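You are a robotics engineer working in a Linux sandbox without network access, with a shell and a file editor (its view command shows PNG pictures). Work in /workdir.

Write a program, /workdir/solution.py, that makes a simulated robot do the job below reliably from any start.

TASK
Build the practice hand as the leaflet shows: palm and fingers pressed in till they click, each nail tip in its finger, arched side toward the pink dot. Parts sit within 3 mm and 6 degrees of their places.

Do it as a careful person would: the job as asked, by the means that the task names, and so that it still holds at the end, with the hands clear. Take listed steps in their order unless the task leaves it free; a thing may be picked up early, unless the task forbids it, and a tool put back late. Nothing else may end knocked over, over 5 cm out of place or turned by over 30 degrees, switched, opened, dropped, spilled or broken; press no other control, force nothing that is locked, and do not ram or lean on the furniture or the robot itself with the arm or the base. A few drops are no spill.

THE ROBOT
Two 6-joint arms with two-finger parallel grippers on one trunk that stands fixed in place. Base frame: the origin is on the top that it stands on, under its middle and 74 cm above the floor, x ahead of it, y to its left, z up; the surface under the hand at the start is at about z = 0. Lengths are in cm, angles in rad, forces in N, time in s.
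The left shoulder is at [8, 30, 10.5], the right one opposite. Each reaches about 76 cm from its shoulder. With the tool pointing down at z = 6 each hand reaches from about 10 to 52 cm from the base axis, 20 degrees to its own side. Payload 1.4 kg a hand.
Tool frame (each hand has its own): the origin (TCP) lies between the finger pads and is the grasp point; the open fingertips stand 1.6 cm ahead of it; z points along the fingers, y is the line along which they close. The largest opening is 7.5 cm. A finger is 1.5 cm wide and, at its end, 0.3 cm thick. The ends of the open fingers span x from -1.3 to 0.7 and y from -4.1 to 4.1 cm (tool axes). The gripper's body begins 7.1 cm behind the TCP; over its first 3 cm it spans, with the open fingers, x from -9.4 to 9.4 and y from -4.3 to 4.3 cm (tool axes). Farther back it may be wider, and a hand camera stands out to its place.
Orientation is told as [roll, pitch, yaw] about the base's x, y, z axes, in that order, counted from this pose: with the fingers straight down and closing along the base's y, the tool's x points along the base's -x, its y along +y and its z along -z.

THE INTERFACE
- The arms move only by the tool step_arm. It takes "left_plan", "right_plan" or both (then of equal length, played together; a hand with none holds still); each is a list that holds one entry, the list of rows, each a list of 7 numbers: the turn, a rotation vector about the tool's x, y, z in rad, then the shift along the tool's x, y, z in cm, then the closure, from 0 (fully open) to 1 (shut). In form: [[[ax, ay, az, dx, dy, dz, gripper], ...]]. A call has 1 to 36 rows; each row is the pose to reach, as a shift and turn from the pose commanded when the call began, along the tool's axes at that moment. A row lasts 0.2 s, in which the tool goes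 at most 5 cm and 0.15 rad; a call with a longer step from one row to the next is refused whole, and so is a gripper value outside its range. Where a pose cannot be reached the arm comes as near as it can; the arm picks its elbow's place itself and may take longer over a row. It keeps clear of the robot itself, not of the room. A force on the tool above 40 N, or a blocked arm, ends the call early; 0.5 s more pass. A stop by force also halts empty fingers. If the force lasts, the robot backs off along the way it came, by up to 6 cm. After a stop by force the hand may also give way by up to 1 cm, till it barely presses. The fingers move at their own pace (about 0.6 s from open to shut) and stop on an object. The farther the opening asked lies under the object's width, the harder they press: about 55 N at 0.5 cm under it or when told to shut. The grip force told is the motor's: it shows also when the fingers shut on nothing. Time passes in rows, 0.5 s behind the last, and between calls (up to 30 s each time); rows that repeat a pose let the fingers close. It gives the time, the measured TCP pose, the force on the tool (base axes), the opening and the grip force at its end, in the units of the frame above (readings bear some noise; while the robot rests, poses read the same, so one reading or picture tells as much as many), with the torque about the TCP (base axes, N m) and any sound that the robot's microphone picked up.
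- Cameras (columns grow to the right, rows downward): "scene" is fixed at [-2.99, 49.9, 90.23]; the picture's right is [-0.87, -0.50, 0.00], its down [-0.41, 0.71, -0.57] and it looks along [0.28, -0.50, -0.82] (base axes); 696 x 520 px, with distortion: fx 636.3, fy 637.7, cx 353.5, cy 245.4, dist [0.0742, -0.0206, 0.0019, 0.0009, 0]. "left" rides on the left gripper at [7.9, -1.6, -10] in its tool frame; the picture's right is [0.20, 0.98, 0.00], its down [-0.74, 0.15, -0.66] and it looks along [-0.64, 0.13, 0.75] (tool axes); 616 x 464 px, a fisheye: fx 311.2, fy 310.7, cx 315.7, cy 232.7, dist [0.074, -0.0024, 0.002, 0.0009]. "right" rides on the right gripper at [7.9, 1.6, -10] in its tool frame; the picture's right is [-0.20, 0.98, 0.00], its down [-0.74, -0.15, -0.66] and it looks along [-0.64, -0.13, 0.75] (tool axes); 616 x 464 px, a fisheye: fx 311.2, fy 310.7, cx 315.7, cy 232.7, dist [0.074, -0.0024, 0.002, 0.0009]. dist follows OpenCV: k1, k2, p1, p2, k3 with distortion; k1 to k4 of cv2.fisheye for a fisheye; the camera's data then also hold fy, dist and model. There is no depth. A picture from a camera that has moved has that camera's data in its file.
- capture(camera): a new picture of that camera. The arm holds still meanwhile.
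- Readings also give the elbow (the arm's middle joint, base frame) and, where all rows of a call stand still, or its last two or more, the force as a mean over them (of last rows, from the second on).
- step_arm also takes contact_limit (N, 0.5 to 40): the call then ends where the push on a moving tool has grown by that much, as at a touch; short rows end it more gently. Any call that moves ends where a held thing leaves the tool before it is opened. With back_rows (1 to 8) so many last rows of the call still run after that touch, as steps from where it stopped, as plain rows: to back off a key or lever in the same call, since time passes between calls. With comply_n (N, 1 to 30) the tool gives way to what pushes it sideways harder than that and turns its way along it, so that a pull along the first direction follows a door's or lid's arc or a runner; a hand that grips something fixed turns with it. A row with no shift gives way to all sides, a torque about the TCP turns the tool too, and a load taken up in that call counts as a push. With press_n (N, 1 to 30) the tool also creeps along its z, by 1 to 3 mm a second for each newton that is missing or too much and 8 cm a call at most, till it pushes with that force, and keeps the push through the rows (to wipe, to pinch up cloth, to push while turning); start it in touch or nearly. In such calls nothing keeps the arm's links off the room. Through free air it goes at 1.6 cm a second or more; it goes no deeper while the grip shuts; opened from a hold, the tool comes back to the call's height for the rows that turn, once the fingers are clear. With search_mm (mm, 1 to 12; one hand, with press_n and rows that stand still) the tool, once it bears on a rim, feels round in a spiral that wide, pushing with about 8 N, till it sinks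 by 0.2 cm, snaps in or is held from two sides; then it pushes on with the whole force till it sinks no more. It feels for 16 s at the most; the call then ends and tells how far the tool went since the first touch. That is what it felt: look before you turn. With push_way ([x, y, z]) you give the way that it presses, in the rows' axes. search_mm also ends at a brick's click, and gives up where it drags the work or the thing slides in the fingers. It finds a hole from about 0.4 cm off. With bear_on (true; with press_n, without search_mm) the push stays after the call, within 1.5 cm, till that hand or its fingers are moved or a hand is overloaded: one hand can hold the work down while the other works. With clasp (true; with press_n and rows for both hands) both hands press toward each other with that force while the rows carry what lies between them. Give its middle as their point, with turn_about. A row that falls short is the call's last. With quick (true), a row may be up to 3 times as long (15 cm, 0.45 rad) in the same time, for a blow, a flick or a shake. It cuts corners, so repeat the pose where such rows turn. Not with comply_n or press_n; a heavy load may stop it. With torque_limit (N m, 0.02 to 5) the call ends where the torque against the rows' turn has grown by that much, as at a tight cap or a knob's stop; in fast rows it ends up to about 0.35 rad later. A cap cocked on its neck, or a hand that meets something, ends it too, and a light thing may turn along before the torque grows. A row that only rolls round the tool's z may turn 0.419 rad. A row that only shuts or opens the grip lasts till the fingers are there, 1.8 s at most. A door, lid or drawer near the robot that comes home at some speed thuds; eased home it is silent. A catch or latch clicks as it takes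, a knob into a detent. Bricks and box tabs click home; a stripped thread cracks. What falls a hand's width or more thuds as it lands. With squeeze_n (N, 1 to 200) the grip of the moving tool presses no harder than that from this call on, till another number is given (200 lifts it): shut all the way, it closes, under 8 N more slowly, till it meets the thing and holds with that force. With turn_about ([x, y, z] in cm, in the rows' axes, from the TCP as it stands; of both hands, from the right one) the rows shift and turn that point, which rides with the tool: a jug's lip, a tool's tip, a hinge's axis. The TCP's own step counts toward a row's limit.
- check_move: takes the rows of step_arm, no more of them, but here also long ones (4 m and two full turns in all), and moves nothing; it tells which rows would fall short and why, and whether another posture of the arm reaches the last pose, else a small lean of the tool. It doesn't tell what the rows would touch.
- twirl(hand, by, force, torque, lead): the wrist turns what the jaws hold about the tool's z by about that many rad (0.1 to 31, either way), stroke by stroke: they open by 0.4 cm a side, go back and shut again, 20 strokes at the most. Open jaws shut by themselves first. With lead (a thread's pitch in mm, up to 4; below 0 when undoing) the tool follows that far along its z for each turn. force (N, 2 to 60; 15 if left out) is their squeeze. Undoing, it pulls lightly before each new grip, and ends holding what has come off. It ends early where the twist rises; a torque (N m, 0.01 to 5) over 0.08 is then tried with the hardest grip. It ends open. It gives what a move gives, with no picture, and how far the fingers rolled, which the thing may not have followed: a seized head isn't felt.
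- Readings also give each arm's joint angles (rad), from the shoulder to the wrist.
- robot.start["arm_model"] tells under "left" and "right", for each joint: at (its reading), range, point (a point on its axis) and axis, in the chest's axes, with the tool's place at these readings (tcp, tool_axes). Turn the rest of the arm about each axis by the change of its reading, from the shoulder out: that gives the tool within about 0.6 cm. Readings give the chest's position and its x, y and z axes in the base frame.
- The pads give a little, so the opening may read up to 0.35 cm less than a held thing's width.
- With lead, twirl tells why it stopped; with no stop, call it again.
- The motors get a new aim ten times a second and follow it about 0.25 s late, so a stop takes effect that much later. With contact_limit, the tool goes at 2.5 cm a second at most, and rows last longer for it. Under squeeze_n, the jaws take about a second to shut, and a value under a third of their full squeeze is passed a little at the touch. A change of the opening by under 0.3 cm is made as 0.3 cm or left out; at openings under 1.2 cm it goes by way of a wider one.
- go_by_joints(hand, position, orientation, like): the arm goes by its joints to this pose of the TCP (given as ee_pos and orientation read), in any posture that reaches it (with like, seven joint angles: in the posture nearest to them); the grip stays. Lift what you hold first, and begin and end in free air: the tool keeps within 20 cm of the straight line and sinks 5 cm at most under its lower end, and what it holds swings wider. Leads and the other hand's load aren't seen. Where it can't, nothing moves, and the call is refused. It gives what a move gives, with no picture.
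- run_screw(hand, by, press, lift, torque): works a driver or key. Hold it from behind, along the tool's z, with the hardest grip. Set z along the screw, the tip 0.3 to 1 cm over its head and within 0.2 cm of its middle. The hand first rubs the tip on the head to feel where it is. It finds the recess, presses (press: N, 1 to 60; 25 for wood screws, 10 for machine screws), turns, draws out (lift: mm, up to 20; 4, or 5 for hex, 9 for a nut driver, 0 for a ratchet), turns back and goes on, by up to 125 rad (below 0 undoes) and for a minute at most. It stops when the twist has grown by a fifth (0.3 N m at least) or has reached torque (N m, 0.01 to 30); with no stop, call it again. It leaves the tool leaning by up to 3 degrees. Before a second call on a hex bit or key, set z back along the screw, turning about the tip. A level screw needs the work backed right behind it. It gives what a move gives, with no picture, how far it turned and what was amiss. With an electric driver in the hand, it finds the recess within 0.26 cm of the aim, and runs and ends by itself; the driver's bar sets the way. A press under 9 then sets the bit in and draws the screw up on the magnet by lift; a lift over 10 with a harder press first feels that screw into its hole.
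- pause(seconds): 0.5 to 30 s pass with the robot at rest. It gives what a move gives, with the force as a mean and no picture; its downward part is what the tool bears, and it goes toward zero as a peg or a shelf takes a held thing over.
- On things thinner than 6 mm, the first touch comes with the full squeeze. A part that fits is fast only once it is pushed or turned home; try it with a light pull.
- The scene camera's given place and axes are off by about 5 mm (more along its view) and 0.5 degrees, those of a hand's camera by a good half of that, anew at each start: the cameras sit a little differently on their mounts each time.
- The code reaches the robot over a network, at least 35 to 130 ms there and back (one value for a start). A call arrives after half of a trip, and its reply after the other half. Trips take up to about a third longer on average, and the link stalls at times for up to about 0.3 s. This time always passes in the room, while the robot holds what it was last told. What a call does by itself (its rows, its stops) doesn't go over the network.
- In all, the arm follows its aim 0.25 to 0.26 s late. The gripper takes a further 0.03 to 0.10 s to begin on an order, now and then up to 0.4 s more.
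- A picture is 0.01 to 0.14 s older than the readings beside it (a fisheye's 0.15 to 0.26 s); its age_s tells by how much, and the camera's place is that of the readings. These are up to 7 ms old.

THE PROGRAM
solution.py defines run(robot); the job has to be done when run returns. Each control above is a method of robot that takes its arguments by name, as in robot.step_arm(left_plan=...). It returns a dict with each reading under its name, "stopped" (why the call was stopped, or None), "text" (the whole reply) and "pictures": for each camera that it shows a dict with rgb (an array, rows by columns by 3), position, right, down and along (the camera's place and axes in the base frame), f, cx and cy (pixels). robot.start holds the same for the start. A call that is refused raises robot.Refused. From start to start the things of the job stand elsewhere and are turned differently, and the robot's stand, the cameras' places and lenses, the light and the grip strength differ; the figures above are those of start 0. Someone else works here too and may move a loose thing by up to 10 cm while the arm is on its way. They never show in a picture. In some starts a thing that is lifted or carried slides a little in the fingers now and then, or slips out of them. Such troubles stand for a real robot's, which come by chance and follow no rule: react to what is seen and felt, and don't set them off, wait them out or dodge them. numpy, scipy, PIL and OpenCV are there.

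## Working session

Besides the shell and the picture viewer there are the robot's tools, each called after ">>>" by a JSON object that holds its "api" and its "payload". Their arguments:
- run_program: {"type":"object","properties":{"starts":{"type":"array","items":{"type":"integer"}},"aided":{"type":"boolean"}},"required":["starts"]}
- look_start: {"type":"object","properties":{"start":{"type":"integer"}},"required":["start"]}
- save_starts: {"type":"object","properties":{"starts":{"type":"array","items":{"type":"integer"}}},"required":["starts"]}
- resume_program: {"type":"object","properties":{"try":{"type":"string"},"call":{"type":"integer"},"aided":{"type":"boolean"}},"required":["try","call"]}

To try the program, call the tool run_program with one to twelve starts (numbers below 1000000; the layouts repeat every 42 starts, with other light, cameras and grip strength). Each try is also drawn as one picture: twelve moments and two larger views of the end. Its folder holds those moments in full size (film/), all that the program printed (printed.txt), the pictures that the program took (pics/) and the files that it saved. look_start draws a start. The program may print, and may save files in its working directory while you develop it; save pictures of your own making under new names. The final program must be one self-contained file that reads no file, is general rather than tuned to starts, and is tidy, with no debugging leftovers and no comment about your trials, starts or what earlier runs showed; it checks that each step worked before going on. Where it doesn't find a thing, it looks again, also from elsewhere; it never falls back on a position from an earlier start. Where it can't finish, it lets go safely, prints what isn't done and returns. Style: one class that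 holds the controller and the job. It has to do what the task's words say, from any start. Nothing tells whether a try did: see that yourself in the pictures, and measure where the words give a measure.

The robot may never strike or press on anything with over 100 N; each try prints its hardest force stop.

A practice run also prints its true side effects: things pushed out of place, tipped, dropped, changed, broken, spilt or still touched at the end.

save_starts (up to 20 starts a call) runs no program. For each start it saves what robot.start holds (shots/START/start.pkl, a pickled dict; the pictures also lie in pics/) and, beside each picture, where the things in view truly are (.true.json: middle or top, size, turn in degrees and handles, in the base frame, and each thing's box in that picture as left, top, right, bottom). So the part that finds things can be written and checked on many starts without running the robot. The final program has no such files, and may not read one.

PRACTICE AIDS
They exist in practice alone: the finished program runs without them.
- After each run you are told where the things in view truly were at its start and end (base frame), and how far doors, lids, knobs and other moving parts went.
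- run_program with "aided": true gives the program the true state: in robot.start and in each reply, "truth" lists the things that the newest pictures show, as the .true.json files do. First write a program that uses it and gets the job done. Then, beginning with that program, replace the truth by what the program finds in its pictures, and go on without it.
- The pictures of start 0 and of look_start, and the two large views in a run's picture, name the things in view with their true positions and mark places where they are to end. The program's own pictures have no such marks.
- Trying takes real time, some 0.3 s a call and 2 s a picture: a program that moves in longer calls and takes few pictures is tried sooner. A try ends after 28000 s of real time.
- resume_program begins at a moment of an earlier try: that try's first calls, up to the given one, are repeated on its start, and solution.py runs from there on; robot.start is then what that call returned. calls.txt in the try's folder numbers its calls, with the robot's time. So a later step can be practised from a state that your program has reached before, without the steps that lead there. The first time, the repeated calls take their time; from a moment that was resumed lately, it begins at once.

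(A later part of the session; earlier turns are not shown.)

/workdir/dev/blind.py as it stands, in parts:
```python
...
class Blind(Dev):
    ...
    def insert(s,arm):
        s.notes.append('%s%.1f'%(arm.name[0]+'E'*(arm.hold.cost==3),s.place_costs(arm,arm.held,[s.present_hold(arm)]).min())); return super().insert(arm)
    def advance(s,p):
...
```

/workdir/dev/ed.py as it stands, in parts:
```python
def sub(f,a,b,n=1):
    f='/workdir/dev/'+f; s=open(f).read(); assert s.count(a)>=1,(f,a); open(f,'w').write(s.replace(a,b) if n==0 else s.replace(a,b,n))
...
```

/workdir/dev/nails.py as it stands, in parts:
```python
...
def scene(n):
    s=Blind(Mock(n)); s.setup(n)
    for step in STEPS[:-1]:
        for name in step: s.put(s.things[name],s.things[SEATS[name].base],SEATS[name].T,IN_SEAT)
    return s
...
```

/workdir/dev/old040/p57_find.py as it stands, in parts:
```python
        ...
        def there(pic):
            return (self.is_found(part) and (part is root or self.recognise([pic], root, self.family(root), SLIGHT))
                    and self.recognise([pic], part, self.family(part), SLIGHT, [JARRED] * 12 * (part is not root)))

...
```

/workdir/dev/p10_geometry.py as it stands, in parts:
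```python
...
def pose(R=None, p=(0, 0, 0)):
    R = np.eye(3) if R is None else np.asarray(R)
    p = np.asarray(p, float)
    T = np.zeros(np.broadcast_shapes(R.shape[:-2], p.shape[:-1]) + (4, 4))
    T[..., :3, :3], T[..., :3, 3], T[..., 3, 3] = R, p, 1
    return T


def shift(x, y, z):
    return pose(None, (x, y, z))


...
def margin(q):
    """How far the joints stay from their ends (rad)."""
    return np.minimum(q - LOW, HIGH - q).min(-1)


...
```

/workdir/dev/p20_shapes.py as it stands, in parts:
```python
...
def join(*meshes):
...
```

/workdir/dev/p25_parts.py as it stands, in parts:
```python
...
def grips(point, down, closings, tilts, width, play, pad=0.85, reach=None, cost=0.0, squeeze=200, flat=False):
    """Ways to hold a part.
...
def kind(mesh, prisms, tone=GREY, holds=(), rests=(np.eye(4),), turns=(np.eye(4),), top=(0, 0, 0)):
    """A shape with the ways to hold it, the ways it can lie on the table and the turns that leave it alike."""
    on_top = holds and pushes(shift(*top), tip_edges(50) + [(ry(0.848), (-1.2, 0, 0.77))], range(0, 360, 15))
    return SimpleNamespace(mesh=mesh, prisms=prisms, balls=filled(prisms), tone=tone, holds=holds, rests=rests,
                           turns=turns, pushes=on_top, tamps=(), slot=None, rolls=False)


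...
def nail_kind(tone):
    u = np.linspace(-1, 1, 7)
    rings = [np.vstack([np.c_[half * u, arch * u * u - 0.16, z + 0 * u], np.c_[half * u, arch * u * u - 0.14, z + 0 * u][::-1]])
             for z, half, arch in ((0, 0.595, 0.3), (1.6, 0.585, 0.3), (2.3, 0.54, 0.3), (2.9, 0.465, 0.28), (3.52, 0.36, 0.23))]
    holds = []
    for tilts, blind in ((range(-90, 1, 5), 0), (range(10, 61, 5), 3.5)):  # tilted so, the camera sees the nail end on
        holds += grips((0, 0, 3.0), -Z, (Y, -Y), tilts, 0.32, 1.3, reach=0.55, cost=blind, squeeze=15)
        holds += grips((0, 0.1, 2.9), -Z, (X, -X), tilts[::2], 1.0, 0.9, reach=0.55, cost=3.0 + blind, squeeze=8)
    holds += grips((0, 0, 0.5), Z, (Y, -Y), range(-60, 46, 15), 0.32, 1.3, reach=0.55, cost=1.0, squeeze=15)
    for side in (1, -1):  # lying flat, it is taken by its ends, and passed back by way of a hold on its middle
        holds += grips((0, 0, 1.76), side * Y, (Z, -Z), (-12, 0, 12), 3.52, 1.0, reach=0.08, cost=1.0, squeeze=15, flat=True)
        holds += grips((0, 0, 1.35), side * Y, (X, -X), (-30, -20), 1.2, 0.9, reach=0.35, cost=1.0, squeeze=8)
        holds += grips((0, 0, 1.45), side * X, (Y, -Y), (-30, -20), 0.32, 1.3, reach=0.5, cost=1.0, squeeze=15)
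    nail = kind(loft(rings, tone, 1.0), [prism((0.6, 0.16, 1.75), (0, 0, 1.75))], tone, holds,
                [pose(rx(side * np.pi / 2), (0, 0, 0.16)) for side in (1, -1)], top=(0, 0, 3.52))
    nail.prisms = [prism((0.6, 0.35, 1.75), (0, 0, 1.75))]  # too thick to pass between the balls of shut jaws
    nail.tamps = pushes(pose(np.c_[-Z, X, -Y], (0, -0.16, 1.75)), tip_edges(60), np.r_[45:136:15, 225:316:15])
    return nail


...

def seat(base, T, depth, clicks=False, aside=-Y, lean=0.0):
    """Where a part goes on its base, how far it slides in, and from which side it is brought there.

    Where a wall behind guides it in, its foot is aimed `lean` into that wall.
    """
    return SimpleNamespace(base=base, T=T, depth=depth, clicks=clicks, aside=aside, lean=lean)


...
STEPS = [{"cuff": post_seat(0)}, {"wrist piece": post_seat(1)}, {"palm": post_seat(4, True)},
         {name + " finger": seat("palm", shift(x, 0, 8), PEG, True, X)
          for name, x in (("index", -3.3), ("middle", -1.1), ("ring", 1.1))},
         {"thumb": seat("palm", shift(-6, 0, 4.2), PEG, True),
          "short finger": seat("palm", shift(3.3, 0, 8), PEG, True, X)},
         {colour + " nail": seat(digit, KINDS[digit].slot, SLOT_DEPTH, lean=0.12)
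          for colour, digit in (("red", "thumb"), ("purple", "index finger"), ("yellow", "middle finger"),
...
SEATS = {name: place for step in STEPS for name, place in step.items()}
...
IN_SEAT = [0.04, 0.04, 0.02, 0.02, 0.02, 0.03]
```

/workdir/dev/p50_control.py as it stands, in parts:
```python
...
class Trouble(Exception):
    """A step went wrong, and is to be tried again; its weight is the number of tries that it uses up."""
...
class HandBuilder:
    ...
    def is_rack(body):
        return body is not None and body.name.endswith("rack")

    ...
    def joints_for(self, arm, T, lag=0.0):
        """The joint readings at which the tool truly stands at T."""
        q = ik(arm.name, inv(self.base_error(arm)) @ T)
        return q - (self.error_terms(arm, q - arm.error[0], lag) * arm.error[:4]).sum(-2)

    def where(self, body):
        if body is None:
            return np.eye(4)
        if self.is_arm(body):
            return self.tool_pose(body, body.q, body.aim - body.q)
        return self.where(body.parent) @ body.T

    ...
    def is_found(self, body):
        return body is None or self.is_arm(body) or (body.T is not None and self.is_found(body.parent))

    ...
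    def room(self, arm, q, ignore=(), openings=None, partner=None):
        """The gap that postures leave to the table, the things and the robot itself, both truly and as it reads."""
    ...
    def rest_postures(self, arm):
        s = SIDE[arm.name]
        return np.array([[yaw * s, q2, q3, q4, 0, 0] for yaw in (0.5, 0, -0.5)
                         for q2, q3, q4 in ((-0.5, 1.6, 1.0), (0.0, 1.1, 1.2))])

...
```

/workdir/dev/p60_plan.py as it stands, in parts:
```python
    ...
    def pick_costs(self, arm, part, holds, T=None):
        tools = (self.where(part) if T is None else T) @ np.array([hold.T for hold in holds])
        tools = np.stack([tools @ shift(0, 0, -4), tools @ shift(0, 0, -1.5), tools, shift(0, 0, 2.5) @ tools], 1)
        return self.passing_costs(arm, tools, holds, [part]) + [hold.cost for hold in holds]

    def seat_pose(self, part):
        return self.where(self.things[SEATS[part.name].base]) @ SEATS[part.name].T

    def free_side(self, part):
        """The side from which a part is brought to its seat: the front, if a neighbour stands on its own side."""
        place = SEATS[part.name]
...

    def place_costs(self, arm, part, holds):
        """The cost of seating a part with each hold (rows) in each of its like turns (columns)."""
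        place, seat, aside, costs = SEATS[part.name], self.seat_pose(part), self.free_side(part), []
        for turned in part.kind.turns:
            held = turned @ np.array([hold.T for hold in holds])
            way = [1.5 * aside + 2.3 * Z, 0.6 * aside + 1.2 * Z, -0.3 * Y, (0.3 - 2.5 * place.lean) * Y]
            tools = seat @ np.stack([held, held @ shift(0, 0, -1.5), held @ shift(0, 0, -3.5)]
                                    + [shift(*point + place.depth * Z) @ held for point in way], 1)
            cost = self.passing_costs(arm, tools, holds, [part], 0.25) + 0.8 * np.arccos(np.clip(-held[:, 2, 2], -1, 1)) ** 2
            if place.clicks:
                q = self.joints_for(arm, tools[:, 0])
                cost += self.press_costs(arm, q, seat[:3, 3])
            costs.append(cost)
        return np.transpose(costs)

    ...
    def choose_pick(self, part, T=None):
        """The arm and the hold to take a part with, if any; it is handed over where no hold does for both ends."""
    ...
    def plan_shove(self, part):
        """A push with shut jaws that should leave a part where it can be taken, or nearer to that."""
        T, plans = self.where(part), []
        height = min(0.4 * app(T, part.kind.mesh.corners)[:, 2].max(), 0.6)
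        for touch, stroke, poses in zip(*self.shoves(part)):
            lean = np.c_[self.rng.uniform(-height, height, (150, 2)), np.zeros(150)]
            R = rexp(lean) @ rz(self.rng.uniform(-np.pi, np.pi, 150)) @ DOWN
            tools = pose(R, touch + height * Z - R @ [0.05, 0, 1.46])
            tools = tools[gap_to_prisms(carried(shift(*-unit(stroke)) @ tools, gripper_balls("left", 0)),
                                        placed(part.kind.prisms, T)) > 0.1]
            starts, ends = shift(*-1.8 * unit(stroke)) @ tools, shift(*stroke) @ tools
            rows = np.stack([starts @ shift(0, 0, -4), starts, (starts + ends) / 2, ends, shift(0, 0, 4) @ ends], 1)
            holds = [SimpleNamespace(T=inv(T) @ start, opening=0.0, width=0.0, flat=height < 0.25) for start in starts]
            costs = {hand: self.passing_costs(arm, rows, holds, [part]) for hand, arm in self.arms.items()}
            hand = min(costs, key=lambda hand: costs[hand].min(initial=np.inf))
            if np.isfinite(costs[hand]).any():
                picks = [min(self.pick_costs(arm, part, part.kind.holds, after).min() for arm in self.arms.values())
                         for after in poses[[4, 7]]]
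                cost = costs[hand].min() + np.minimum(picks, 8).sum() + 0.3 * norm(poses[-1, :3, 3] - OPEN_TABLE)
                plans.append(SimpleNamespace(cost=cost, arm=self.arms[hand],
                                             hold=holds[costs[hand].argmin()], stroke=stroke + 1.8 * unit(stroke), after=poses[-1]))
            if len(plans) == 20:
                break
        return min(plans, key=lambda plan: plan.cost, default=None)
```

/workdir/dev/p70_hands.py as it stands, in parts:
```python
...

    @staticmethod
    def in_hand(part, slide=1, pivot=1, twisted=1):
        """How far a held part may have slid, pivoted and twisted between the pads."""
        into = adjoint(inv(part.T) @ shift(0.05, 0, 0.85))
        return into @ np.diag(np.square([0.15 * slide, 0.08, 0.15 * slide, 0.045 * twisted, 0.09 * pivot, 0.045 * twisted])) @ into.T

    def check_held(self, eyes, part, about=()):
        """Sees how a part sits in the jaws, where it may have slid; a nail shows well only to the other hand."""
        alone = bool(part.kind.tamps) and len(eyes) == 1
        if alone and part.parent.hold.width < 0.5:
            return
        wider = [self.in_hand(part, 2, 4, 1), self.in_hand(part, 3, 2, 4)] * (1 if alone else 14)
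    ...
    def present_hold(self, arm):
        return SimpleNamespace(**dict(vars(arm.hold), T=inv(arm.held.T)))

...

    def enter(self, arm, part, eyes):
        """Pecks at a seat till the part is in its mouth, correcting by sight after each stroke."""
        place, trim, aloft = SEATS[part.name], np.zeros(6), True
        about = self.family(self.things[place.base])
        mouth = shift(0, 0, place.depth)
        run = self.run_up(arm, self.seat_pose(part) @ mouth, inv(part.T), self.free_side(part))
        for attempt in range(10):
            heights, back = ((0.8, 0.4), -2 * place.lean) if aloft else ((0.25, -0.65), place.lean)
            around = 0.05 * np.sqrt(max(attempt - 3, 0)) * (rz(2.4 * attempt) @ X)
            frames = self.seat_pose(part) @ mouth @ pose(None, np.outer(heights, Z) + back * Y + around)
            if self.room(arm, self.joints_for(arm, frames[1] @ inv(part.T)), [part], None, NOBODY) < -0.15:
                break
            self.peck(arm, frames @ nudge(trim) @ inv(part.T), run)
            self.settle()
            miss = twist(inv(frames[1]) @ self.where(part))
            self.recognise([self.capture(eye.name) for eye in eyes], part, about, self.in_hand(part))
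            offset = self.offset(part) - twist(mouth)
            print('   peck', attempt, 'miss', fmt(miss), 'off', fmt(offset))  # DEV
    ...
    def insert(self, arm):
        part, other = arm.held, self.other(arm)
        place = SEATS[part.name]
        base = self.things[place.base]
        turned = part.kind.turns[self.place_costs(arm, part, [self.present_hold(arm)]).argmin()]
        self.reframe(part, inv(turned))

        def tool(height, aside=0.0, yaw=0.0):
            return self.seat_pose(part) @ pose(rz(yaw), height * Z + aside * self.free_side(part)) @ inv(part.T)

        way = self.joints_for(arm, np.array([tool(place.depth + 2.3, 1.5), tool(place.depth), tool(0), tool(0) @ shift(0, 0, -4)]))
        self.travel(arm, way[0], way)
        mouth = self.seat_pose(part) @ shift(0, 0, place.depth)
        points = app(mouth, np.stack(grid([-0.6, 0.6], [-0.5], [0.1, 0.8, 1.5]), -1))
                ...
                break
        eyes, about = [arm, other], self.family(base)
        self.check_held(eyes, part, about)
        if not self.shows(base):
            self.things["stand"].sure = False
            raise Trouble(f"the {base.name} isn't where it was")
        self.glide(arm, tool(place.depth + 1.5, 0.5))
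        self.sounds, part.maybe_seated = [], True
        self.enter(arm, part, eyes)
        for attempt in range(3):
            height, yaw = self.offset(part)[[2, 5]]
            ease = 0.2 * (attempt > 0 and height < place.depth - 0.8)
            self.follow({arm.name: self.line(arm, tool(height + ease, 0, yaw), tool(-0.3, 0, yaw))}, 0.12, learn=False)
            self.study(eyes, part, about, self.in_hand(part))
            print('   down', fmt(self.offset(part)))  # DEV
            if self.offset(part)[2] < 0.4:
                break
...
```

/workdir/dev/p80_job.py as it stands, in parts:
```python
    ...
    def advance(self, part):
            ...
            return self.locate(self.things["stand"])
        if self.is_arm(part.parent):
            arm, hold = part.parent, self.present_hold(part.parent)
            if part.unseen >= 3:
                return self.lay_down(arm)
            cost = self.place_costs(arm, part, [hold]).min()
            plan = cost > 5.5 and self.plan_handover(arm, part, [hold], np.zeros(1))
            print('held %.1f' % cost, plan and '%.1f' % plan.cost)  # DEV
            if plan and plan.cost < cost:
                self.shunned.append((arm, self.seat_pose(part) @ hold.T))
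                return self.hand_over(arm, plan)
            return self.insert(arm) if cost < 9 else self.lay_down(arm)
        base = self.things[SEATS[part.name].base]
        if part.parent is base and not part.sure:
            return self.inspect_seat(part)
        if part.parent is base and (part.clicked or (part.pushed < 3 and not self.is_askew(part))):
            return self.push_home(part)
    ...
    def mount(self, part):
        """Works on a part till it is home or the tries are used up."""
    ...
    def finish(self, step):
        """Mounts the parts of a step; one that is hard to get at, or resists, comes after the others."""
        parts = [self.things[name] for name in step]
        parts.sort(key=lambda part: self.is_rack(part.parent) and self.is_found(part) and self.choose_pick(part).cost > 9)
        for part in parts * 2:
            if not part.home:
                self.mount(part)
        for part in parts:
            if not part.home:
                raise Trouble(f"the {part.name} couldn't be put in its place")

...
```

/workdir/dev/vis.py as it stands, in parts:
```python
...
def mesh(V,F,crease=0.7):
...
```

```bash
cd /workdir/dev; cat p10_geometry.py
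```

```text
"""Builds the practice hand in the order of its leaflet, with both arms and their two hand cameras.

Each part has a small mesh whose outline is fitted to the pictures. One estimate, with its covariance,
holds the errors of the arms, the mounts of the cameras and the poses of all the things, and every
picture refines it. Grips and ways are planned against that estimate; a part that can't be seated with
the grip that lifts it is passed from hand to hand. While one hand seats a part the other watches.
Each step is checked by sight, by the jaws' opening or by the click, and is tried again where it failed.
"""
import re
from types import SimpleNamespace

import cv2
import numpy as np
from scipy.spatial.distance import cdist
from scipy.spatial.transform import Rotation

# ---------------------------------------------------------------- geometry
# Lengths are in cm. Poses are 4 x 4 matrices; most helpers take stacks of them.


def turn(axis, angle):
    """Rotation about the x, y or z axis (0, 1 or 2)."""
    angle = np.asarray(angle, float)
    i, j = (axis + 1) % 3, (axis + 2) % 3
    R = np.zeros(angle.shape + (3, 3))
    R[..., axis, axis] = 1
    R[..., i, i] = R[..., j, j] = np.cos(angle)
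    R[..., j, i] = np.sin(angle)
    R[..., i, j] = -np.sin(angle)
    return R


def rx(angle):
    return turn(0, angle)


def ry(angle):
    return turn(1, angle)


def rz(angle):
    return turn(2, angle)


def rexp(vector):
    return Rotation.from_rotvec(vector).as_matrix()


def rlog(R):
    return Rotation.from_matrix(R).as_rotvec()


def pose(R=None, p=(0, 0, 0)):
    R = np.eye(3) if R is None else np.asarray(R)
    p = np.asarray(p, float)
    T = np.zeros(np.broadcast_shapes(R.shape[:-2], p.shape[:-1]) + (4, 4))
    T[..., :3, :3], T[..., :3, 3], T[..., 3, 3] = R, p, 1
    return T


def shift(x, y, z):
    return pose(None, (x, y, z))


def inv(T):
    R = np.swapaxes(T[..., :3, :3], -1, -2)
    return pose(R, -(R @ T[..., :3, 3:])[..., 0])


def app(T, points):
    """Points (one, or rows of them) carried by a pose or by a stack of poses."""
    points = np.asarray(points, float)
    if points.ndim == 1:
        return T[..., :3, :3] @ points + T[..., :3, 3]
    return points @ np.swapaxes(T[..., :3, :3], -1, -2) + T[..., None, :3, 3]


def twist(T):
    return np.concatenate([T[..., :3, 3], rlog(T[..., :3, :3])], -1)


def nudge(x):
    return pose(rexp(x[..., 3:]), x[..., :3])


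def adjoint(T):
    """Carries a small motion (shift, turn) from the frame T into its parent frame."""
    R = T[:3, :3]
    return np.block([[R, np.cross(T[:3, 3], R.T).T], [np.zeros((3, 3)), R]])


def norm(v):
    return np.linalg.norm(v, axis=-1)


def unit(v):
    v = np.asarray(v, float)
    return v / (norm(v)[..., None] + 1e-12)


def wrap(angle):
    return (angle + np.pi) % (2 * np.pi) - np.pi


def grid(*axes):
    """Every combination of the given values, as one flat array for each axis."""
    return [a.ravel() for a in np.meshgrid(*axes, indexing="ij")]


# ---------------------------------------------------------------- the arms
# Joints here: base yaw, shoulder, elbow, wrist pitch, wrist yaw, wrist roll.

SIDE = {"left": 1, "right": -1}
OTHER = {"left": "right", "right": "left"}
LOW = np.array([-2.5, -1.53, 0.55, -1.53, -1.53, -2.05])
HIGH = np.array([2.5, 2.05, 3.05, 1.53, 1.53, 2.05])
STIFFNESS = np.array([80.0, 80, 80, 10, 10, 10])  # N m / rad
FLANGE = np.array([[0.0, 0, 1], [0, 1, 0], [-1, 0, 0]])
DOWN = np.diag([-1.0, 1, -1])
WRIST_TO_TCP = np.array([4.4, 0, 16.63])
FULL_OPENING = 7.5


def shoulder(hand):
    return np.array([6, 30 * SIDE[hand], 10.5])


def chain(hand, q):
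    """The tool's pose, and a point and the axis of each joint."""
    q = np.moveaxis(np.asarray(q, float), -1, 0)
    R1 = rz(q[0])
    base = shoulder(hand) + 0 * R1[..., 0]
    upper = base + 2 * R1[..., 0]
    elbow = upper + 26.4 * (R1 @ ry(q[1]))[..., 2]
    pitch = elbow + R1 @ ry(q[1] + q[2] - np.pi / 2) @ [24.5, 0, 6]
    R4 = R1 @ ry(q[1] + q[2] + q[3] - np.pi / 2)
    wrist = pitch + 7.4 * R4[..., 0]
    R = R4 @ rz(q[4]) @ rx(q[5]) @ FLANGE
    points = np.stack([base, upper, elbow, pitch, wrist, wrist], -2)
    axes = np.stack([R1[..., 2], R1[..., 1], R1[..., 1], R1[..., 1], R4[..., 2], R[..., 2]], -2)
    return pose(R, wrist + R @ WRIST_TO_TCP), points, axes


def fk(hand, q):
    return chain(hand, q)[0]


def jacobian(hand, q, point):
    """Speed of a point on the tool and the tool's spin, for each joint (6 x 6)."""
    _, points, axes = chain(hand, q)
    return np.vstack([np.cross(axes, point - points).T, axes.T])


def ik(hand, T):
    """Joint angles for a tool pose; out of reach, the elbow lies beyond its range."""
    R = T[..., :3, :3]
    w = np.moveaxis(T[..., :3, 3] - R @ WRIST_TO_TCP - shoulder(hand), -1, 0)
    yaw = np.arctan2(w[1], w[0])
    M = rz(-yaw) @ R @ FLANGE.T
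    slope = np.arctan2(-M[..., 2, 0], M[..., 0, 0])
    x, z = np.hypot(w[0], w[1]) - 2 - 7.4 * np.cos(slope), w[2] + 7.4 * np.sin(slope)
    fore = np.hypot(24.5, 6)
    c = (x * x + z * z - 26.4 ** 2 - fore ** 2) / (2 * 26.4 * fore)
    bend = np.arccos(np.clip(c, -1, 1))
    q2 = np.arctan2(x, z) - np.arctan2(fore * np.sin(bend), 26.4 + fore * np.cos(bend))
    q3 = bend + np.arctan2(6, 24.5)
    return np.stack([yaw, q2, q3, wrap(slope + np.pi / 2 - q2 - q3),
                     np.arcsin(np.clip(M[..., 1, 0], -1, 1)), np.arctan2(-M[..., 1, 2], M[..., 1, 1])], -1)


def margin(q):
    """How far the joints stay from their ends (rad)."""
    return np.minimum(q - LOW, HIGH - q).min(-1)


def leeway(q):
    """About how far the tool may be turned before a joint meets its end; a wrist bent far aside has little."""
    ends = np.minimum(q - LOW, HIGH - q)
    ends[..., [3, 5]] *= np.cos(q[..., 4:5])
    return ends.min(-1)


def weight_torque(hand, q):
    """Rough torque of the arm's own weight on each joint (N m)."""
    T, p, axes = chain(hand, q)
    z = T[..., :3, 2]
    links = [((p[..., 1, :] + p[..., 2, :]) / 2, 1.3), ((p[..., 2, :] + p[..., 3, :]) / 2, 0.9),
             (p[..., 4, :], 0.45), (p[..., 4, :] + 3 * z, 0.35), (p[..., 4, :] + 9 * z, 0.6)]
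    torque = 0
    for last, (centre, mass) in enumerate(links, 1):
        moment = np.cross(centre[..., None, :] - p, [0, 0, -0.0981 * mass])
        torque = torque + (moment * axes).sum(-1) * (np.arange(6) <= last)
    return torque


def nominal_mount(hand):
    """A hand camera's pose in its tool frame."""
    s = SIDE[hand]
    axes = [[0.2034 * s, 0.9791, 0], [-0.738, 0.1533 * s, -0.6572], [-0.6435, 0.1337 * s, 0.7537]]
    return pose(rexp(rlog(np.transpose(axes))), [7.9, -1.62 * s, -10])


# ---------------------------------------------------------------- cameras


def project(pic, points):
    """Pixels of points that are given in the frame of a fisheye camera."""
    d, (x, y, z) = pic["dist"], np.moveaxis(np.asarray(points, float), -1, 0)
    r = np.hypot(x, y) + 1e-9
    t = np.arctan2(r, z)
    s = t * t
    k = t * (1 + s * (d[0] + s * (d[1] + s * (d[2] + s * d[3])))) / r
    return np.stack([x * k * pic["f"] + pic["cx"], y * k * pic["fy"] + pic["cy"]], -1)


def rays(pic, pixels):
    """Unit rays through pixels, in the camera's frame."""
    d, (u, v) = pic["dist"], np.moveaxis(np.asarray(pixels, float), -1, 0)
    a, b = (u - pic["cx"]) / pic["f"], (v - pic["cy"]) / pic["fy"]
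    t = r = np.hypot(a, b) + 1e-12
    for _ in range(8):
        s = t * t
        t = r / (1 + s * (d[0] + s * (d[1] + s * (d[2] + s * d[3]))))
    return np.stack([a / r * np.sin(t), b / r * np.sin(t), np.cos(t)], -1)


def in_picture(pic, pixels, border=4):
    height, width = pic["rgb"].shape[:2]
    inside = (pixels > border).all(-1) & (pixels < [width - 1 - border, height - 1 - border]).all(-1)
    return inside & (norm(pixels - [pic["cx"], pic["cy"]]) < 1.15 * pic["f"] - border)
```

```bash
cd /workdir/dev; cat nails.py; cat > fg.py <<'E'
from nails import *
for n in map(int,sys.argv[1:]):
    s=scene(n)
    print('layout',n,'stand',np.round(s.things['stand'].T[:3,3],1), 'yaw',round(np.degrees(np.arctan2(*s.things['stand'].T[[1,0],0])),1))
    for name in ['red nail','purple nail']:
        part=s.things[name]; place=SEATS[name]; seat=s.seat_pose(part); aside=s.free_side(part)
        holds=[h for h in part.kind.holds if h.width==0.32 and h.point[2]==3.0]
        for hand,arm in s.arms.items():
            held=np.array([h.T for h in holds])
            way=[1.5*aside+2.3*Z,0.6*aside+1.2*Z,-0.3*Y,(0.3-2.5*place.lean)*Y]
            tools=seat@np.stack([held,held@shift(0,0,-1.5),held@shift(0,0,-3.5)]+[shift(*p+place.depth*Z)@held for p in way],1)
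            q=s.joints_for(arm,tools); m=margin(q)
            gaps=s.room(arm,q,[part],[1.62,0.32],NOBODY)
            ok=gaps.min(1)>0.02
            sc=np.where(ok,m.min(1),-9)
            for i in np.argsort(-sc)[:2]:
                ends=np.minimum(q[i]-LOW,HIGH-q[i])
                print('  ',name[:3],hand[0],'tilt',round(np.degrees(np.arctan2(holds[i].T[0,2],-holds[i].T[2,2]))),'cost',holds[i].cost,'m',np.round(m[i],2),'J',ends.min(0).argmin()+1,'gap %.2f'%gaps[i].min(),np.round(q[i,0],2))
E
python fg.py 7 13 15 16 23 34
```

```text
from blind import *
def scene(n):
    s=Blind(Mock(n)); s.setup(n)
    for step in STEPS[:-1]:
        for name in step: s.put(s.things[name],s.things[SEATS[name].base],SEATS[name].T,IN_SEAT)
    return s
if __name__=='__main__':
  for n in map(int,sys.argv[1:]):
    s=scene(n); out=[]
    if not s.is_found(s.things['tip rack']): print(n,'?'); continue
    for name in STEPS[-1]:
        p=s.things[name]; H=p.kind.holds; face=np.array([h.width<0.5 for h in H])
        pk={h:s.pick_costs(a,p,H) for h,a in s.arms.items()}; pl={h:s.place_costs(a,p,H).min(1) for h,a in s.arms.items()}
        f=min((pk[h]+pl[h])[face].min() for h in pk); e=min((pk[h]+pl[h])[~face].min() for h in pk)
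        fp=min(pk[h][face].min() for h in pk); fl=min((pl[h]+[x.cost for x in H])[face].min() for h in pk)
        out.append('%s %.0f/%.0f(%.0f+%.0f)'%(name[:2],f,e,fp,fl)); s.put(p,s.things[SEATS[name].base],SEATS[name].T,IN_SEAT)
    print(n,np.round(s.things['stand'].T[:2,3]),np.round(s.things['tip rack'].T[:2,3]),' '.join(out),flush=True)
layout 7 stand [36. 15.  0.] yaw -90.0
   red l tilt 30 cost 3.5 m [ 0.12  0.05 -0.04 -0.01  0.04  0.08  0.08] J 4 gap 0.36 [ 0.16  0.13  1.69  1.41 -0.52 -1.39]
   red l tilt 25 cost 3.5 m [ 0.11  0.05 -0.04 -0.01  0.03  0.08  0.08] J 4 gap 0.36 [ 0.12  0.12  1.66  1.42 -0.43 -1.44]
   red r tilt 0 cost 0 m [-0.31 -0.31 -0.31 -0.31 -0.31 -0.31 -0.31] J 3 gap 0.58 [ 1.09  1.12  0.24  1.79  0.   -0.48]
   red r tilt 10 cost 3.5 m [-0.38 -0.39 -0.42 -0.42 -0.41 -0.39 -0.39] J 4 gap 1.35 [ 1.11  1.15  0.24  1.91 -0.08 -0.46]
   pur l tilt 45 cost 3.5 m [ 0.02 -0.06 -0.16 -0.11 -0.07 -0.02 -0.02] J 4 gap 0.34 [ 0.13  0.14  1.61  1.51 -0.78 -1.39]
   pur l tilt 40 cost 3.5 m [ 0.01 -0.07 -0.17 -0.12 -0.08 -0.03 -0.03] J 4 gap 0.35 [ 0.1   0.13  1.57  1.52 -0.69 -1.44]
   pur r tilt -65 cost 0 m [0.68 0.71 0.75 0.58 0.6  0.65 0.63] J 3 gap 0.08 [ 0.86  0.47  1.23  0.42  0.63 -0.35]
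   pur r tilt -60 cost 0 m [0.5  0.53 0.56 0.38 0.4  0.46 0.45] J 3 gap 0.20 [ 0.87  0.54  1.05  0.62  0.59 -0.4 ]
layout 13 stand [36. 25.  0.] yaw -90.0
   red l tilt -5 cost 0 m [ 0.04 -0.03 -0.11 -0.09 -0.05 -0.   -0.  ] J 4 gap 0.37 [ 0.17  0.12  1.51  1.49  0.09 -1.4 ]
   red l tilt 0 cost 0 m [ 0.03 -0.03 -0.11 -0.09 -0.05 -0.   -0.  ] J 4 gap 0.36 [ 0.22  0.13  1.51  1.5   0.   -1.35]
   red r tilt -35 cost 0 m [-0.31 -0.31 -0.31 -0.31 -0.31 -0.31 -0.31] J 3 gap 0.29 [ 1.08  1.1   0.24  1.24  0.27 -0.41]
   red r tilt -30 cost 0 m [-0.31 -0.31 -0.31 -0.31 -0.31 -0.31 -0.31] J 3 gap 0.64 [ 1.09  1.11  0.24  1.32  0.23 -0.42]
   pur l tilt 10 cost 3.5 m [-0.19 -0.26 -0.36 -0.33 -0.28 -0.23 -0.23] J 4 gap 0.36 [ 0.19  0.18  1.27  1.72 -0.17 -1.38]
   pur l tilt 15 cost 3.5 m [-0.19 -0.26 -0.36 -0.33 -0.28 -0.23 -0.23] J 4 gap 0.36 [ 0.24  0.19  1.29  1.72 -0.25 -1.33]
   pur r tilt -35 cost 0 m [-0.31 -0.31 -0.31 -0.31 -0.31 -0.31 -0.31] J 3 gap 3.00 [ 1.05  1.01  0.24  1.35  0.29 -0.44]
   pur r tilt -30 cost 0 m [-0.31 -0.31 -0.31 -0.31 -0.31 -0.31 -0.31] J 3 gap 3.00 [ 1.06  1.01  0.24  1.42  0.25 -0.45]
layout 15 stand [36. 15.  0.] yaw -90.0
   red l tilt 30 cost 3.5 m [ 0.12  0.05 -0.04 -0.01  0.04  0.08  0.08] J 4 gap 0.36 [ 0.16  0.13  1.69  1.41 -0.52 -1.39]
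   red l tilt 25 cost 3.5 m [ 0.11  0.05 -0.04 -0.01  0.03  0.08  0.08] J 4 gap 0.36 [ 0.12  0.12  1.66  1.42 -0.43 -1.44]
   red r tilt 0 cost 0 m [-0.31 -0.31 -0.31 -0.31 -0.31 -0.31 -0.31] J 3 gap 0.58 [ 1.09  1.12  0.24  1.79  0.   -0.48]
   red r tilt 10 cost 3.5 m [-0.38 -0.39 -0.42 -0.42 -0.41 -0.39 -0.39] J 4 gap 1.35 [ 1.11  1.15  0.24  1.91 -0.08 -0.46]
   pur l tilt 45 cost 3.5 m [ 0.02 -0.06 -0.16 -0.11 -0.07 -0.02 -0.02] J 4 gap 0.34 [ 0.13  0.14  1.61  1.51 -0.78 -1.39]
   pur l tilt 40 cost 3.5 m [ 0.01 -0.07 -0.17 -0.12 -0.08 -0.03 -0.03] J 4 gap 0.35 [ 0.1   0.13  1.57  1.52 -0.69 -1.44]
   pur r tilt -65 cost 0 m [0.68 0.71 0.75 0.58 0.6  0.65 0.63] J 3 gap 0.08 [ 0.86  0.47  1.23  0.42  0.63 -0.35]
   pur r tilt -60 cost 0 m [0.5  0.53 0.56 0.38 0.4  0.46 0.45] J 3 gap 0.20 [ 0.87  0.54  1.05  0.62  0.59 -0.4 ]
layout 16 stand [36. 15.  0.] yaw -90.0
   red l tilt 30 cost 3.5 m [ 0.12  0.05 -0.04 -0.01  0.04  0.08  0.08] J 4 gap 0.36 [ 0.16  0.13  1.69  1.41 -0.52 -1.39]
   red l tilt 25 cost 3.5 m [ 0.11  0.05 -0.04 -0.01  0.03  0.08  0.08] J 4 gap 0.36 [ 0.12  0.12  1.66  1.42 -0.43 -1.44]
   red r tilt 0 cost 0 m [-0.31 -0.31 -0.31 -0.31 -0.31 -0.31 -0.31] J 3 gap 0.58 [ 1.09  1.12  0.24  1.79  0.   -0.48]
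   red r tilt 10 cost 3.5 m [-0.38 -0.39 -0.42 -0.42 -0.41 -0.39 -0.39] J 4 gap 1.35 [ 1.11  1.15  0.24  1.91 -0.08 -0.46]
   pur l tilt 45 cost 3.5 m [ 0.02 -0.06 -0.16 -0.11 -0.07 -0.02 -0.02] J 4 gap 0.34 [ 0.13  0.14  1.61  1.51 -0.78 -1.39]
   pur l tilt 40 cost 3.5 m [ 0.01 -0.07 -0.17 -0.12 -0.08 -0.03 -0.03] J 4 gap 0.35 [ 0.1   0.13  1.57  1.52 -0.69 -1.44]
   pur r tilt -65 cost 0 m [0.68 0.71 0.75 0.58 0.6  0.65 0.63] J 3 gap 0.08 [ 0.86  0.47  1.23  0.42  0.63 -0.35]
   pur r tilt -60 cost 0 m [0.5  0.53 0.56 0.38 0.4  0.46 0.45] J 3 gap 0.20 [ 0.87  0.54  1.05  0.62  0.59 -0.4 ]
layout 23 stand [36. 15.  0.] yaw -90.0
   red l tilt 30 cost 3.5 m [ 0.12  0.05 -0.04 -0.01  0.04  0.08  0.08] J 4 gap 0.36 [ 0.16  0.13  1.69  1.41 -0.52 -1.39]
   red l tilt 25 cost 3.5 m [ 0.11  0.05 -0.04 -0.01  0.03  0.08  0.08] J 4 gap 0.36 [ 0.12  0.12  1.66  1.42 -0.43 -1.44]
   red r tilt 0 cost 0 m [-0.31 -0.31 -0.31 -0.31 -0.31 -0.31 -0.31] J 3 gap 0.58 [ 1.09  1.12  0.24  1.79  0.   -0.48]
   red r tilt 10 cost 3.5 m [-0.38 -0.39 -0.42 -0.42 -0.41 -0.39 -0.39] J 4 gap 1.35 [ 1.11  1.15  0.24  1.91 -0.08 -0.46]
   pur l tilt 45 cost 3.5 m [ 0.02 -0.06 -0.16 -0.11 -0.07 -0.02 -0.02] J 4 gap 0.34 [ 0.13  0.14  1.61  1.51 -0.78 -1.39]
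   pur l tilt 40 cost 3.5 m [ 0.01 -0.07 -0.17 -0.12 -0.08 -0.03 -0.03] J 4 gap 0.35 [ 0.1   0.13  1.57  1.52 -0.69 -1.44]
   pur r tilt -65 cost 0 m [0.68 0.71 0.75 0.58 0.6  0.65 0.63] J 3 gap 0.08 [ 0.86  0.47  1.23  0.42  0.63 -0.35]
   pur r tilt -60 cost 0 m [0.5  0.53 0.56 0.38 0.4  0.46 0.45] J 3 gap 0.20 [ 0.87  0.54  1.05  0.62  0.59 -0.4 ]
layout 34 stand [36. 15.  0.] yaw -90.0
   red l tilt 30 cost 3.5 m [ 0.12  0.05 -0.04 -0.01  0.04  0.08  0.08] J 4 gap 0.36 [ 0.16  0.13  1.69  1.41 -0.52 -1.39]
   red l tilt 25 cost 3.5 m [ 0.11  0.05 -0.04 -0.01  0.03  0.08  0.08] J 4 gap 0.36 [ 0.12  0.12  1.66  1.42 -0.43 -1.44]
   red r tilt 0 cost 0 m [-0.31 -0.31 -0.31 -0.31 -0.31 -0.31 -0.31] J 3 gap 0.58 [ 1.09  1.12  0.24  1.79  0.   -0.48]
   red r tilt 10 cost 3.5 m [-0.38 -0.39 -0.42 -0.42 -0.41 -0.39 -0.39] J 4 gap 1.35 [ 1.11  1.15  0.24  1.91 -0.08 -0.46]
   pur l tilt 45 cost 3.5 m [ 0.02 -0.06 -0.16 -0.11 -0.07 -0.02 -0.02] J 4 gap 0.34 [ 0.13  0.14  1.61  1.51 -0.78 -1.39]
   pur l tilt 40 cost 3.5 m [ 0.01 -0.07 -0.17 -0.12 -0.08 -0.03 -0.03] J 4 gap 0.35 [ 0.1   0.13  1.57  1.52 -0.69 -1.44]
   pur r tilt -65 cost 0 m [0.68 0.71 0.75 0.58 0.6  0.65 0.63] J 3 gap 0.08 [ 0.86  0.47  1.23  0.42  0.63 -0.35]
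   pur r tilt -60 cost 0 m [0.5  0.53 0.56 0.38 0.4  0.46 0.45] J 3 gap 0.20 [ 0.87  0.54  1.05  0.62  0.59 -0.4 ]
```

```bash
cd /workdir/dev; mkdir -p old051; cp p[0-9][0-9]_*.py old051/; cat > e.py <<'E'
from ed import *
sub('p60_plan.py','height = min(0.4 * app(T, part.kind.mesh.corners)[:, 2].max(), 0.6)','height = np.clip(0.4 * app(T, part.kind.mesh.corners)[:, 2].max(), 0.12, 0.6)')
sub('p25_parts.py','''        holds += grips((0, 0.1, 2.9), -Z, (X, -X), tilts[::2], 1.0, 0.9, reach=0.55, cost=3.0 + blind, squeeze=8)
''','''    for tilts, cost in ((range(-50, 1, 10), 12), (range(10, 51, 10), 15), (range(-90, -59, 10), 18)):
        holds += grips((0, 0.1, 2.9), -Z, (X, -X), tilts, 1.0, 0.9, reach=0.55, cost=cost, squeeze=8)  # by its edges
''')
sub('p25_parts.py','''def seat(base, T, depth, clicks=False, aside=-Y, lean=0.0):
    """Where a part goes on its base, how far it slides in, and from which side it is brought there.

    Where a wall behind guides it in, its foot is aimed `lean` into that wall.
    """
    return SimpleNamespace(base=base, T=T, depth=depth, clicks=clicks, aside=aside, lean=lean)
''','''def seat(base, T, depth, clicks=False, aside=-Y, lean=0.0, tips=(0.0,)):
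    """Where a part goes on its base, how far it slides in, and from which side it is brought there.

    Where a wall behind guides it in, its foot is aimed `lean` into that wall, and it may go in tipped
    forward by any of `tips` (rad).
    """
    return SimpleNamespace(base=base, T=T, depth=depth, clicks=clicks, aside=aside, lean=lean, tips=tips)
''')
sub('p25_parts.py','SLOT_DEPTH, lean=0.12)','SLOT_DEPTH, lean=0.12, tips=(0.0, 0.06, 0.12))')
sub('p60_plan.py','''    def place_costs(self, arm, part, holds):
        """The cost of seating a part with each hold (rows) in each of its like turns (columns)."""
        place, seat, aside, costs = SEATS[part.name], self.seat_pose(part), self.free_side(part), []
        for turned in part.kind.turns:
            held = turned @ np.array([hold.T for hold in holds])
''','''    @staticmethod
    def stances(part):
        """The like turns of a part, each with the angles by which it may be tipped as it is seated."""
        return [(turned, tip) for turned in part.kind.turns for tip in SEATS[part.name].tips]

    def place_costs(self, arm, part, holds):
        """The cost of seating a part with each hold (rows) in each of its stances (columns)."""
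        place, seat, aside, costs = SEATS[part.name], self.seat_pose(part), self.free_side(part), []
        for turned, tip in self.stances(part):
            held = pose(rx(tip)) @ turned @ np.array([hold.T for hold in holds])
''')
sub('p60_plan.py','''            costs.append(cost)
        return np.transpose(costs)''','''            costs.append(cost + 12 * tip)
        return np.transpose(costs)''')
sub('p70_hands.py','''    def enter(self, arm, part, eyes):''','''    def enter(self, arm, part, eyes, tipped):''')
sub('p70_hands.py','''@ mouth, inv(part.T), self.free_side(part))''','''@ mouth, tipped @ inv(part.T), self.free_side(part))''')
sub('p70_hands.py','''@ mouth @ pose(None, np.outer(heights, Z) + back * Y + around)''','''@ mouth @ pose(None, np.outer(heights, Z) + back * Y + around) @ tipped''')
sub('p70_hands.py','''        turned = part.kind.turns[self.place_costs(arm, part, [self.present_hold(arm)]).argmin()]
''','''        turned, tip = self.stances(part)[self.place_costs(arm, part, [self.present_hold(arm)]).argmin()]
        print('   tip', tip)  # DEV
        self.tip = tip  # DEV
''')
sub('p70_hands.py','''            return self.seat_pose(part) @ pose(rz(yaw), height * Z + aside * self.free_side(part)) @ inv(part.T)''',
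'''            aim = pose(rz(yaw) @ rx(tip), height * Z + aside * self.free_side(part))
            return self.seat_pose(part) @ aim @ inv(part.T)''')
sub('p70_hands.py','self.enter(arm, part, eyes)','self.enter(arm, part, eyes, pose(rx(tip)))')
sub('p80_job.py','if plan and plan.cost < cost:','if plan and (plan.cost < cost or cost >= 9):')
sub('p80_job.py','''        parts.sort(key=lambda part: self.is_rack(part.parent) and self.is_found(part) and self.choose_pick(part).cost > 9)
''','''        parts.sort(key=lambda part: self.is_rack(part.parent) and self.is_found(part) and self.easiest_pick(part) > 3)
''')
sub('p60_plan.py','''    def seat_pose(self, part):''','''    def easiest_pick(self, part, T=None):
        return min(self.pick_costs(arm, part, part.kind.holds, T).min() for arm in self.arms.values())

    def seat_pose(self, part):''')
sub('p60_plan.py','''                picks = [min(self.pick_costs(arm, part, part.kind.holds, after).min() for arm in self.arms.values())
                         for after in poses[[4, 7]]]
''','''                picks = [self.easiest_pick(part, after) for after in poses[[4, 7]]]
''')
sub('blind.py',"""        s.notes.append('%s%.1f'%(arm.name[0]+'E'*(arm.hold.cost==3),s.place_costs(arm,arm.held,[s.present_hold(arm)]).min())); return super().insert(arm)""",
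"""        c=s.place_costs(arm,arm.held,[s.present_hold(arm)]); s.notes.append('%s%.1f'%(arm.name[0]+'E'*(arm.hold.squeeze==8)+'B'*(arm.hold.cost==3.5),c.min())+'^'*(c.argmin() if arm.held.kind.tamps else 0)); return super().insert(arm)""")
E
python e.py; cat > bn.py <<'E'
"blind planning of the nails only"
from nails import *
for n in map(int,sys.argv[1:]):
    s=scene(n); out=[]; t0=time.time()
    if not s.is_found(s.things['tip rack']): print(n,'?'); continue
    parts=[s.things[k] for k in STEPS[-1]]; parts.sort(key=lambda p: s.easiest_pick(p)>3)
    for p in parts:
        name=p.name; s.notes=[]
        try:
            with contextlib.redirect_stdout(io.StringIO()): s.mount(p)
            if not p.home: raise Trouble("")
        except (Trouble,RuntimeError) as e:
            s.notes.append('FAIL'); s.put(p,s.things[SEATS[name].base],SEATS[name].T,IN_SEAT); s.shunned=[]
            for a in s.arms.values(): a.q=a.aim=s.rest_postures(a)[0]; a.held=None
        out.append(name[:2]+':'+','.join(s.notes))
    print(n,' '.join(out),'%.0f/%.0f'%(s.t,time.time()-t0),flush=True)
E
(python bn.py 7 13 15 16 23 34 38 0 1 2 3 4 5 6 8 9 10 11 12 14 17 > /tmp/a.txt 2>&1 &  python bn.py 18 19 20 21 22 24 25 26 27 28 29 30 31 32 33 35 36 37 39 40 41 > /tmp/b.txt 2>&1 ; wait) ; cat /tmp/a.txt /tmp/b.txt
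```

```text
7 re:l2.6^^,tl0.6 pu:r1.9,tl0.6 ye:r3.1^^,tl0.6 te:r1.4,tl0.6 bl:r1.2,tl0.6 572/18
13 re:lE0.7,noeye,tl0.6 pu:H,H,r6.4^^,tl0.6 ye:H,H,r2.3,tl0.6 te:H,H,r2.4,tl0.6 bl:r3.0^^,tl0.6 795/49
15 re:l2.6^^,tl0.6 pu:r1.9,tl0.6 ye:r3.1^^,tl0.6 te:r1.4,tl0.6 bl:r1.2,tl0.6 571/19
16 re:l2.6^^,tl0.6 pu:r1.9,tl0.6 ye:r3.1^^,tl0.6 te:r1.4,tl0.6 bl:r1.2,tl0.6 582/19
23 re:l2.6^^,tl0.6 pu:H,H,r2.1,tl0.6 ye:r3.1^^,tl0.6 te:r1.4,tl0.6 bl:r2.5^^,tl0.6 648/28
34 re:l2.6^^,tl0.6 pu:r1.9,tl0.6 ye:r3.1^^,tl0.6 te:r1.4,tl0.6 bl:r1.2,tl0.6 584/21
38 re:l0.9,tl0.7 ye:l1.1,tl0.9 te:l2.2,tr0.9 bl:H,H,l3.3,tr0.9 pu:H,H,r2.2,tl0.9 747/51
0 re:l1.9^,tl0.6 pu:r1.3,tl0.6 ye:r1.3,tl0.6 te:r1.2,tl0.6 bl:r1.1,tl0.6 578/16
1 re:l1.1,tl0.6 pu:l2.0^,tl0.6 ye:r1.2,tl0.6 te:r1.2,tl0.6 bl:r1.1,tl0.6 587/16
2 re:l1.0,tl0.6 pu:r1.9^,tl0.7 ye:l1.2,tl0.8 te:r1.1,tr0.7 bl:r1.1,tr0.7 593/33
3 re:l1.1,tl0.6 pu:r1.1,tl0.7 ye:r1.1,tl0.7 te:r1.1,tl0.7 bl:r1.0,tl0.7 589/25
4 re:l1.2,tl0.6 pu:r1.9^,tl0.6 ye:r1.2,tl0.6 te:r1.2,tl0.6 bl:r1.1,tl0.6 590/13
5 re:l1.3,tr0.6 pu:rE1.2,tr0.6 ye:l1.1,tr0.6 te:H,H,l2.2,tr0.6 bl:rE2.6,tr0.6 651/23
6 re:l1.1,tl0.6 pu:l2.0^,tl0.6 ye:r1.2,tl0.6 te:r1.2,tl0.6 bl:r1.2,tl0.6 588/14
8 re:l1.0,tl0.6 pu:l1.2,tr0.6 ye:l1.2,tr0.6 te:r1.5,tr0.6 bl:r2.2^,tr0.6 598/33
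9 re:l0.9,tl0.7 pu:l1.1,tl0.9 ye:r1.1,tl0.9 te:r1.0,tr0.9 bl:r1.0,tr0.9 590/35
10 re:r1.1,tr0.6 pu:H,H,r1.4,tr0.6 ye:r2.5^,tr0.6 te:r3.2^^,tr0.6 bl:rB2.9^^,tr0.6 683/35
11 re:r0.9,tr0.6 pu:H,H,r1.2,tr0.7 ye:r1.5,tr0.7 te:r2.3^,tr0.7 bl:r3.4^^,tr0.7 668/32
12 re:l1.1,tl0.6 pu:l2.0^,tl0.6 ye:r1.2,tl0.6 te:r1.2,tl0.6 bl:r1.2,tl0.6 587/16
14 re:l1.6,tl0.7 pu:l2.5^,tl0.9 ye:r1.1,tl0.9 te:r1.0,tl0.9 bl:r1.0,tl0.9 598/29
17 re:l1.0,tl0.6 pu:l1.2,tr0.6 ye:l1.2,tr0.6 te:r1.4,tr0.6 bl:r1.4,tr0.6 584/26
18 re:l1.0,tl0.6 pu:r2.5^^,tr0.6 ye:r1.3,tr0.6 te:r1.4,tr0.6 bl:r1.8,tr0.6 597/25
19 re:l1.1,tl0.6 pu:r1.2,tl0.6 ye:r1.2,tl0.6 te:r1.2,tl0.6 bl:r1.1,tl0.6 589/14
20 re:r0.9,tl0.7 pu:H,H,r1.0,tl0.9 ye:r1.1,tl0.9 te:r1.0,tr0.9 bl:r1.1,tr0.9 664/35
21 re:l1.0,tl0.6 pu:r2.5^^,tr0.6 ye:l1.2,tr0.6 te:r1.4,tr0.6 bl:r1.8,tr0.6 600/29
22 re:l1.1,tl0.6 pu:l1.1,tl0.7 ye:r1.1,tl0.8 te:r1.9^,tr0.7 bl:l3.5^,tr0.7 607/33
24 re:l1.1,tl0.6 pu:H,H,r1.2,tr0.6 ye:l1.2,tr0.6 te:rB1.7,tr0.6 bl:rB2.9^^,tr0.6 664/35
25 re:l1.1,tl0.6 pu:r1.2,tl0.6 ye:r1.2,tl0.6 te:r1.2,tl0.6 bl:r1.1,tl0.6 589/17
26 re:l1.1,tl0.6 pu:l2.0^,tl0.6 ye:r1.2,tl0.6 te:l3.7^^,tl0.6 bl:l3.9^^,tl0.6 576/21
27 re:l1.6,tl0.6 pu:r1.2,tl0.7 ye:r1.1,tl0.7 te:r1.1,tl0.7 bl:r1.0,tl0.7 596/21
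28 re:l1.0,tl0.6 pu:l1.2,tr0.6 ye:r1.3,tr0.6 te:r1.5,tr0.6 bl:r3.3^^,tr0.6 584/31
29 re:l1.2,tl0.6 pu:l2.0^,tl0.6 ye:r1.2,tl0.6 te:r1.2,tl0.6 bl:l3.9^^,tl0.6 582/22
30 re:l1.0,tl0.6 pu:r1.2,tl0.6 ye:r1.2,tl0.7 te:r1.2,tr0.6 bl:r1.2,tr0.6 583/24
31 re:l1.1,tl0.6 pu:r1.2,tl0.6 ye:r1.2,tl0.6 te:r1.2,tl0.6 bl:r1.1,tl0.6 588/12
32 re:l1.0,tl0.6 pu:H,H,r1.1,tr0.7 ye:l1.1,tr0.7 te:r1.3,tr0.7 bl:rB1.7,tr0.7 678/43
33 re:l1.1,tl0.6 pu:l2.0^,tl0.6 ye:r1.2,tl0.6 te:r1.2,tl0.6 bl:r1.2,tl0.6 592/16
35 re:l1.0,tl0.6 pu:r1.9^,tl0.6 ye:l1.3,tl0.7 te:r1.2,tr0.6 bl:r1.3,tr0.6 597/24
36 re:l1.0,tl0.6 pu:l1.4,tl0.7 ye:r1.1,tl0.7 te:r1.1,tl0.7 bl:r2.7^,tl0.7 605/31
37 re:l1.1,tl0.6 pu:r1.2,tl0.6 ye:r1.2,tl0.6 te:r1.2,tl0.6 bl:r1.1,tl0.6 589/13
39 re:l1.1,tl0.6 pu:r1.2,tl0.6 ye:r1.2,tl0.6 te:r1.2,tl0.6 bl:r1.1,tl0.6 588/14
40 re:l1.0,tl0.6 pu:l1.2,tr0.6 ye:r1.3,tr0.6 te:r1.5,tr0.6 bl:H,H,r1.5,tr0.6 654/37
41 re:l1.0,tl0.6 pu:H,H,r1.2,tl0.6 ye:l1.3,tl0.7 te:r1.2,tr0.6 bl:r2.0^,tr0.6 659/21
```

```bash
cd /workdir/dev; cat whole.py; python nails.py 5 13; cp whole.py ../solution.py
```

```text
import sys; sys.path.insert(0,'/workdir/dev')
from dev import *
def job(robot):
    s=Dev(Counter(robot)); s.build(); s.verdict()
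def run(robot):
    quiet(lambda: job(robot),8)
5 [29.  1.] [ 43. -23.] re 2/13(0+1) pu inf/13(0+1) ye 1/13(0+1) te inf/14(0+2) bl inf/15(0+2)
13 [36. 25.] [34. -3.] re inf/13(0+inf) pu inf/13(0+6) ye inf/13(0+2) te inf/14(0+2) bl 3/15(0+2)
```

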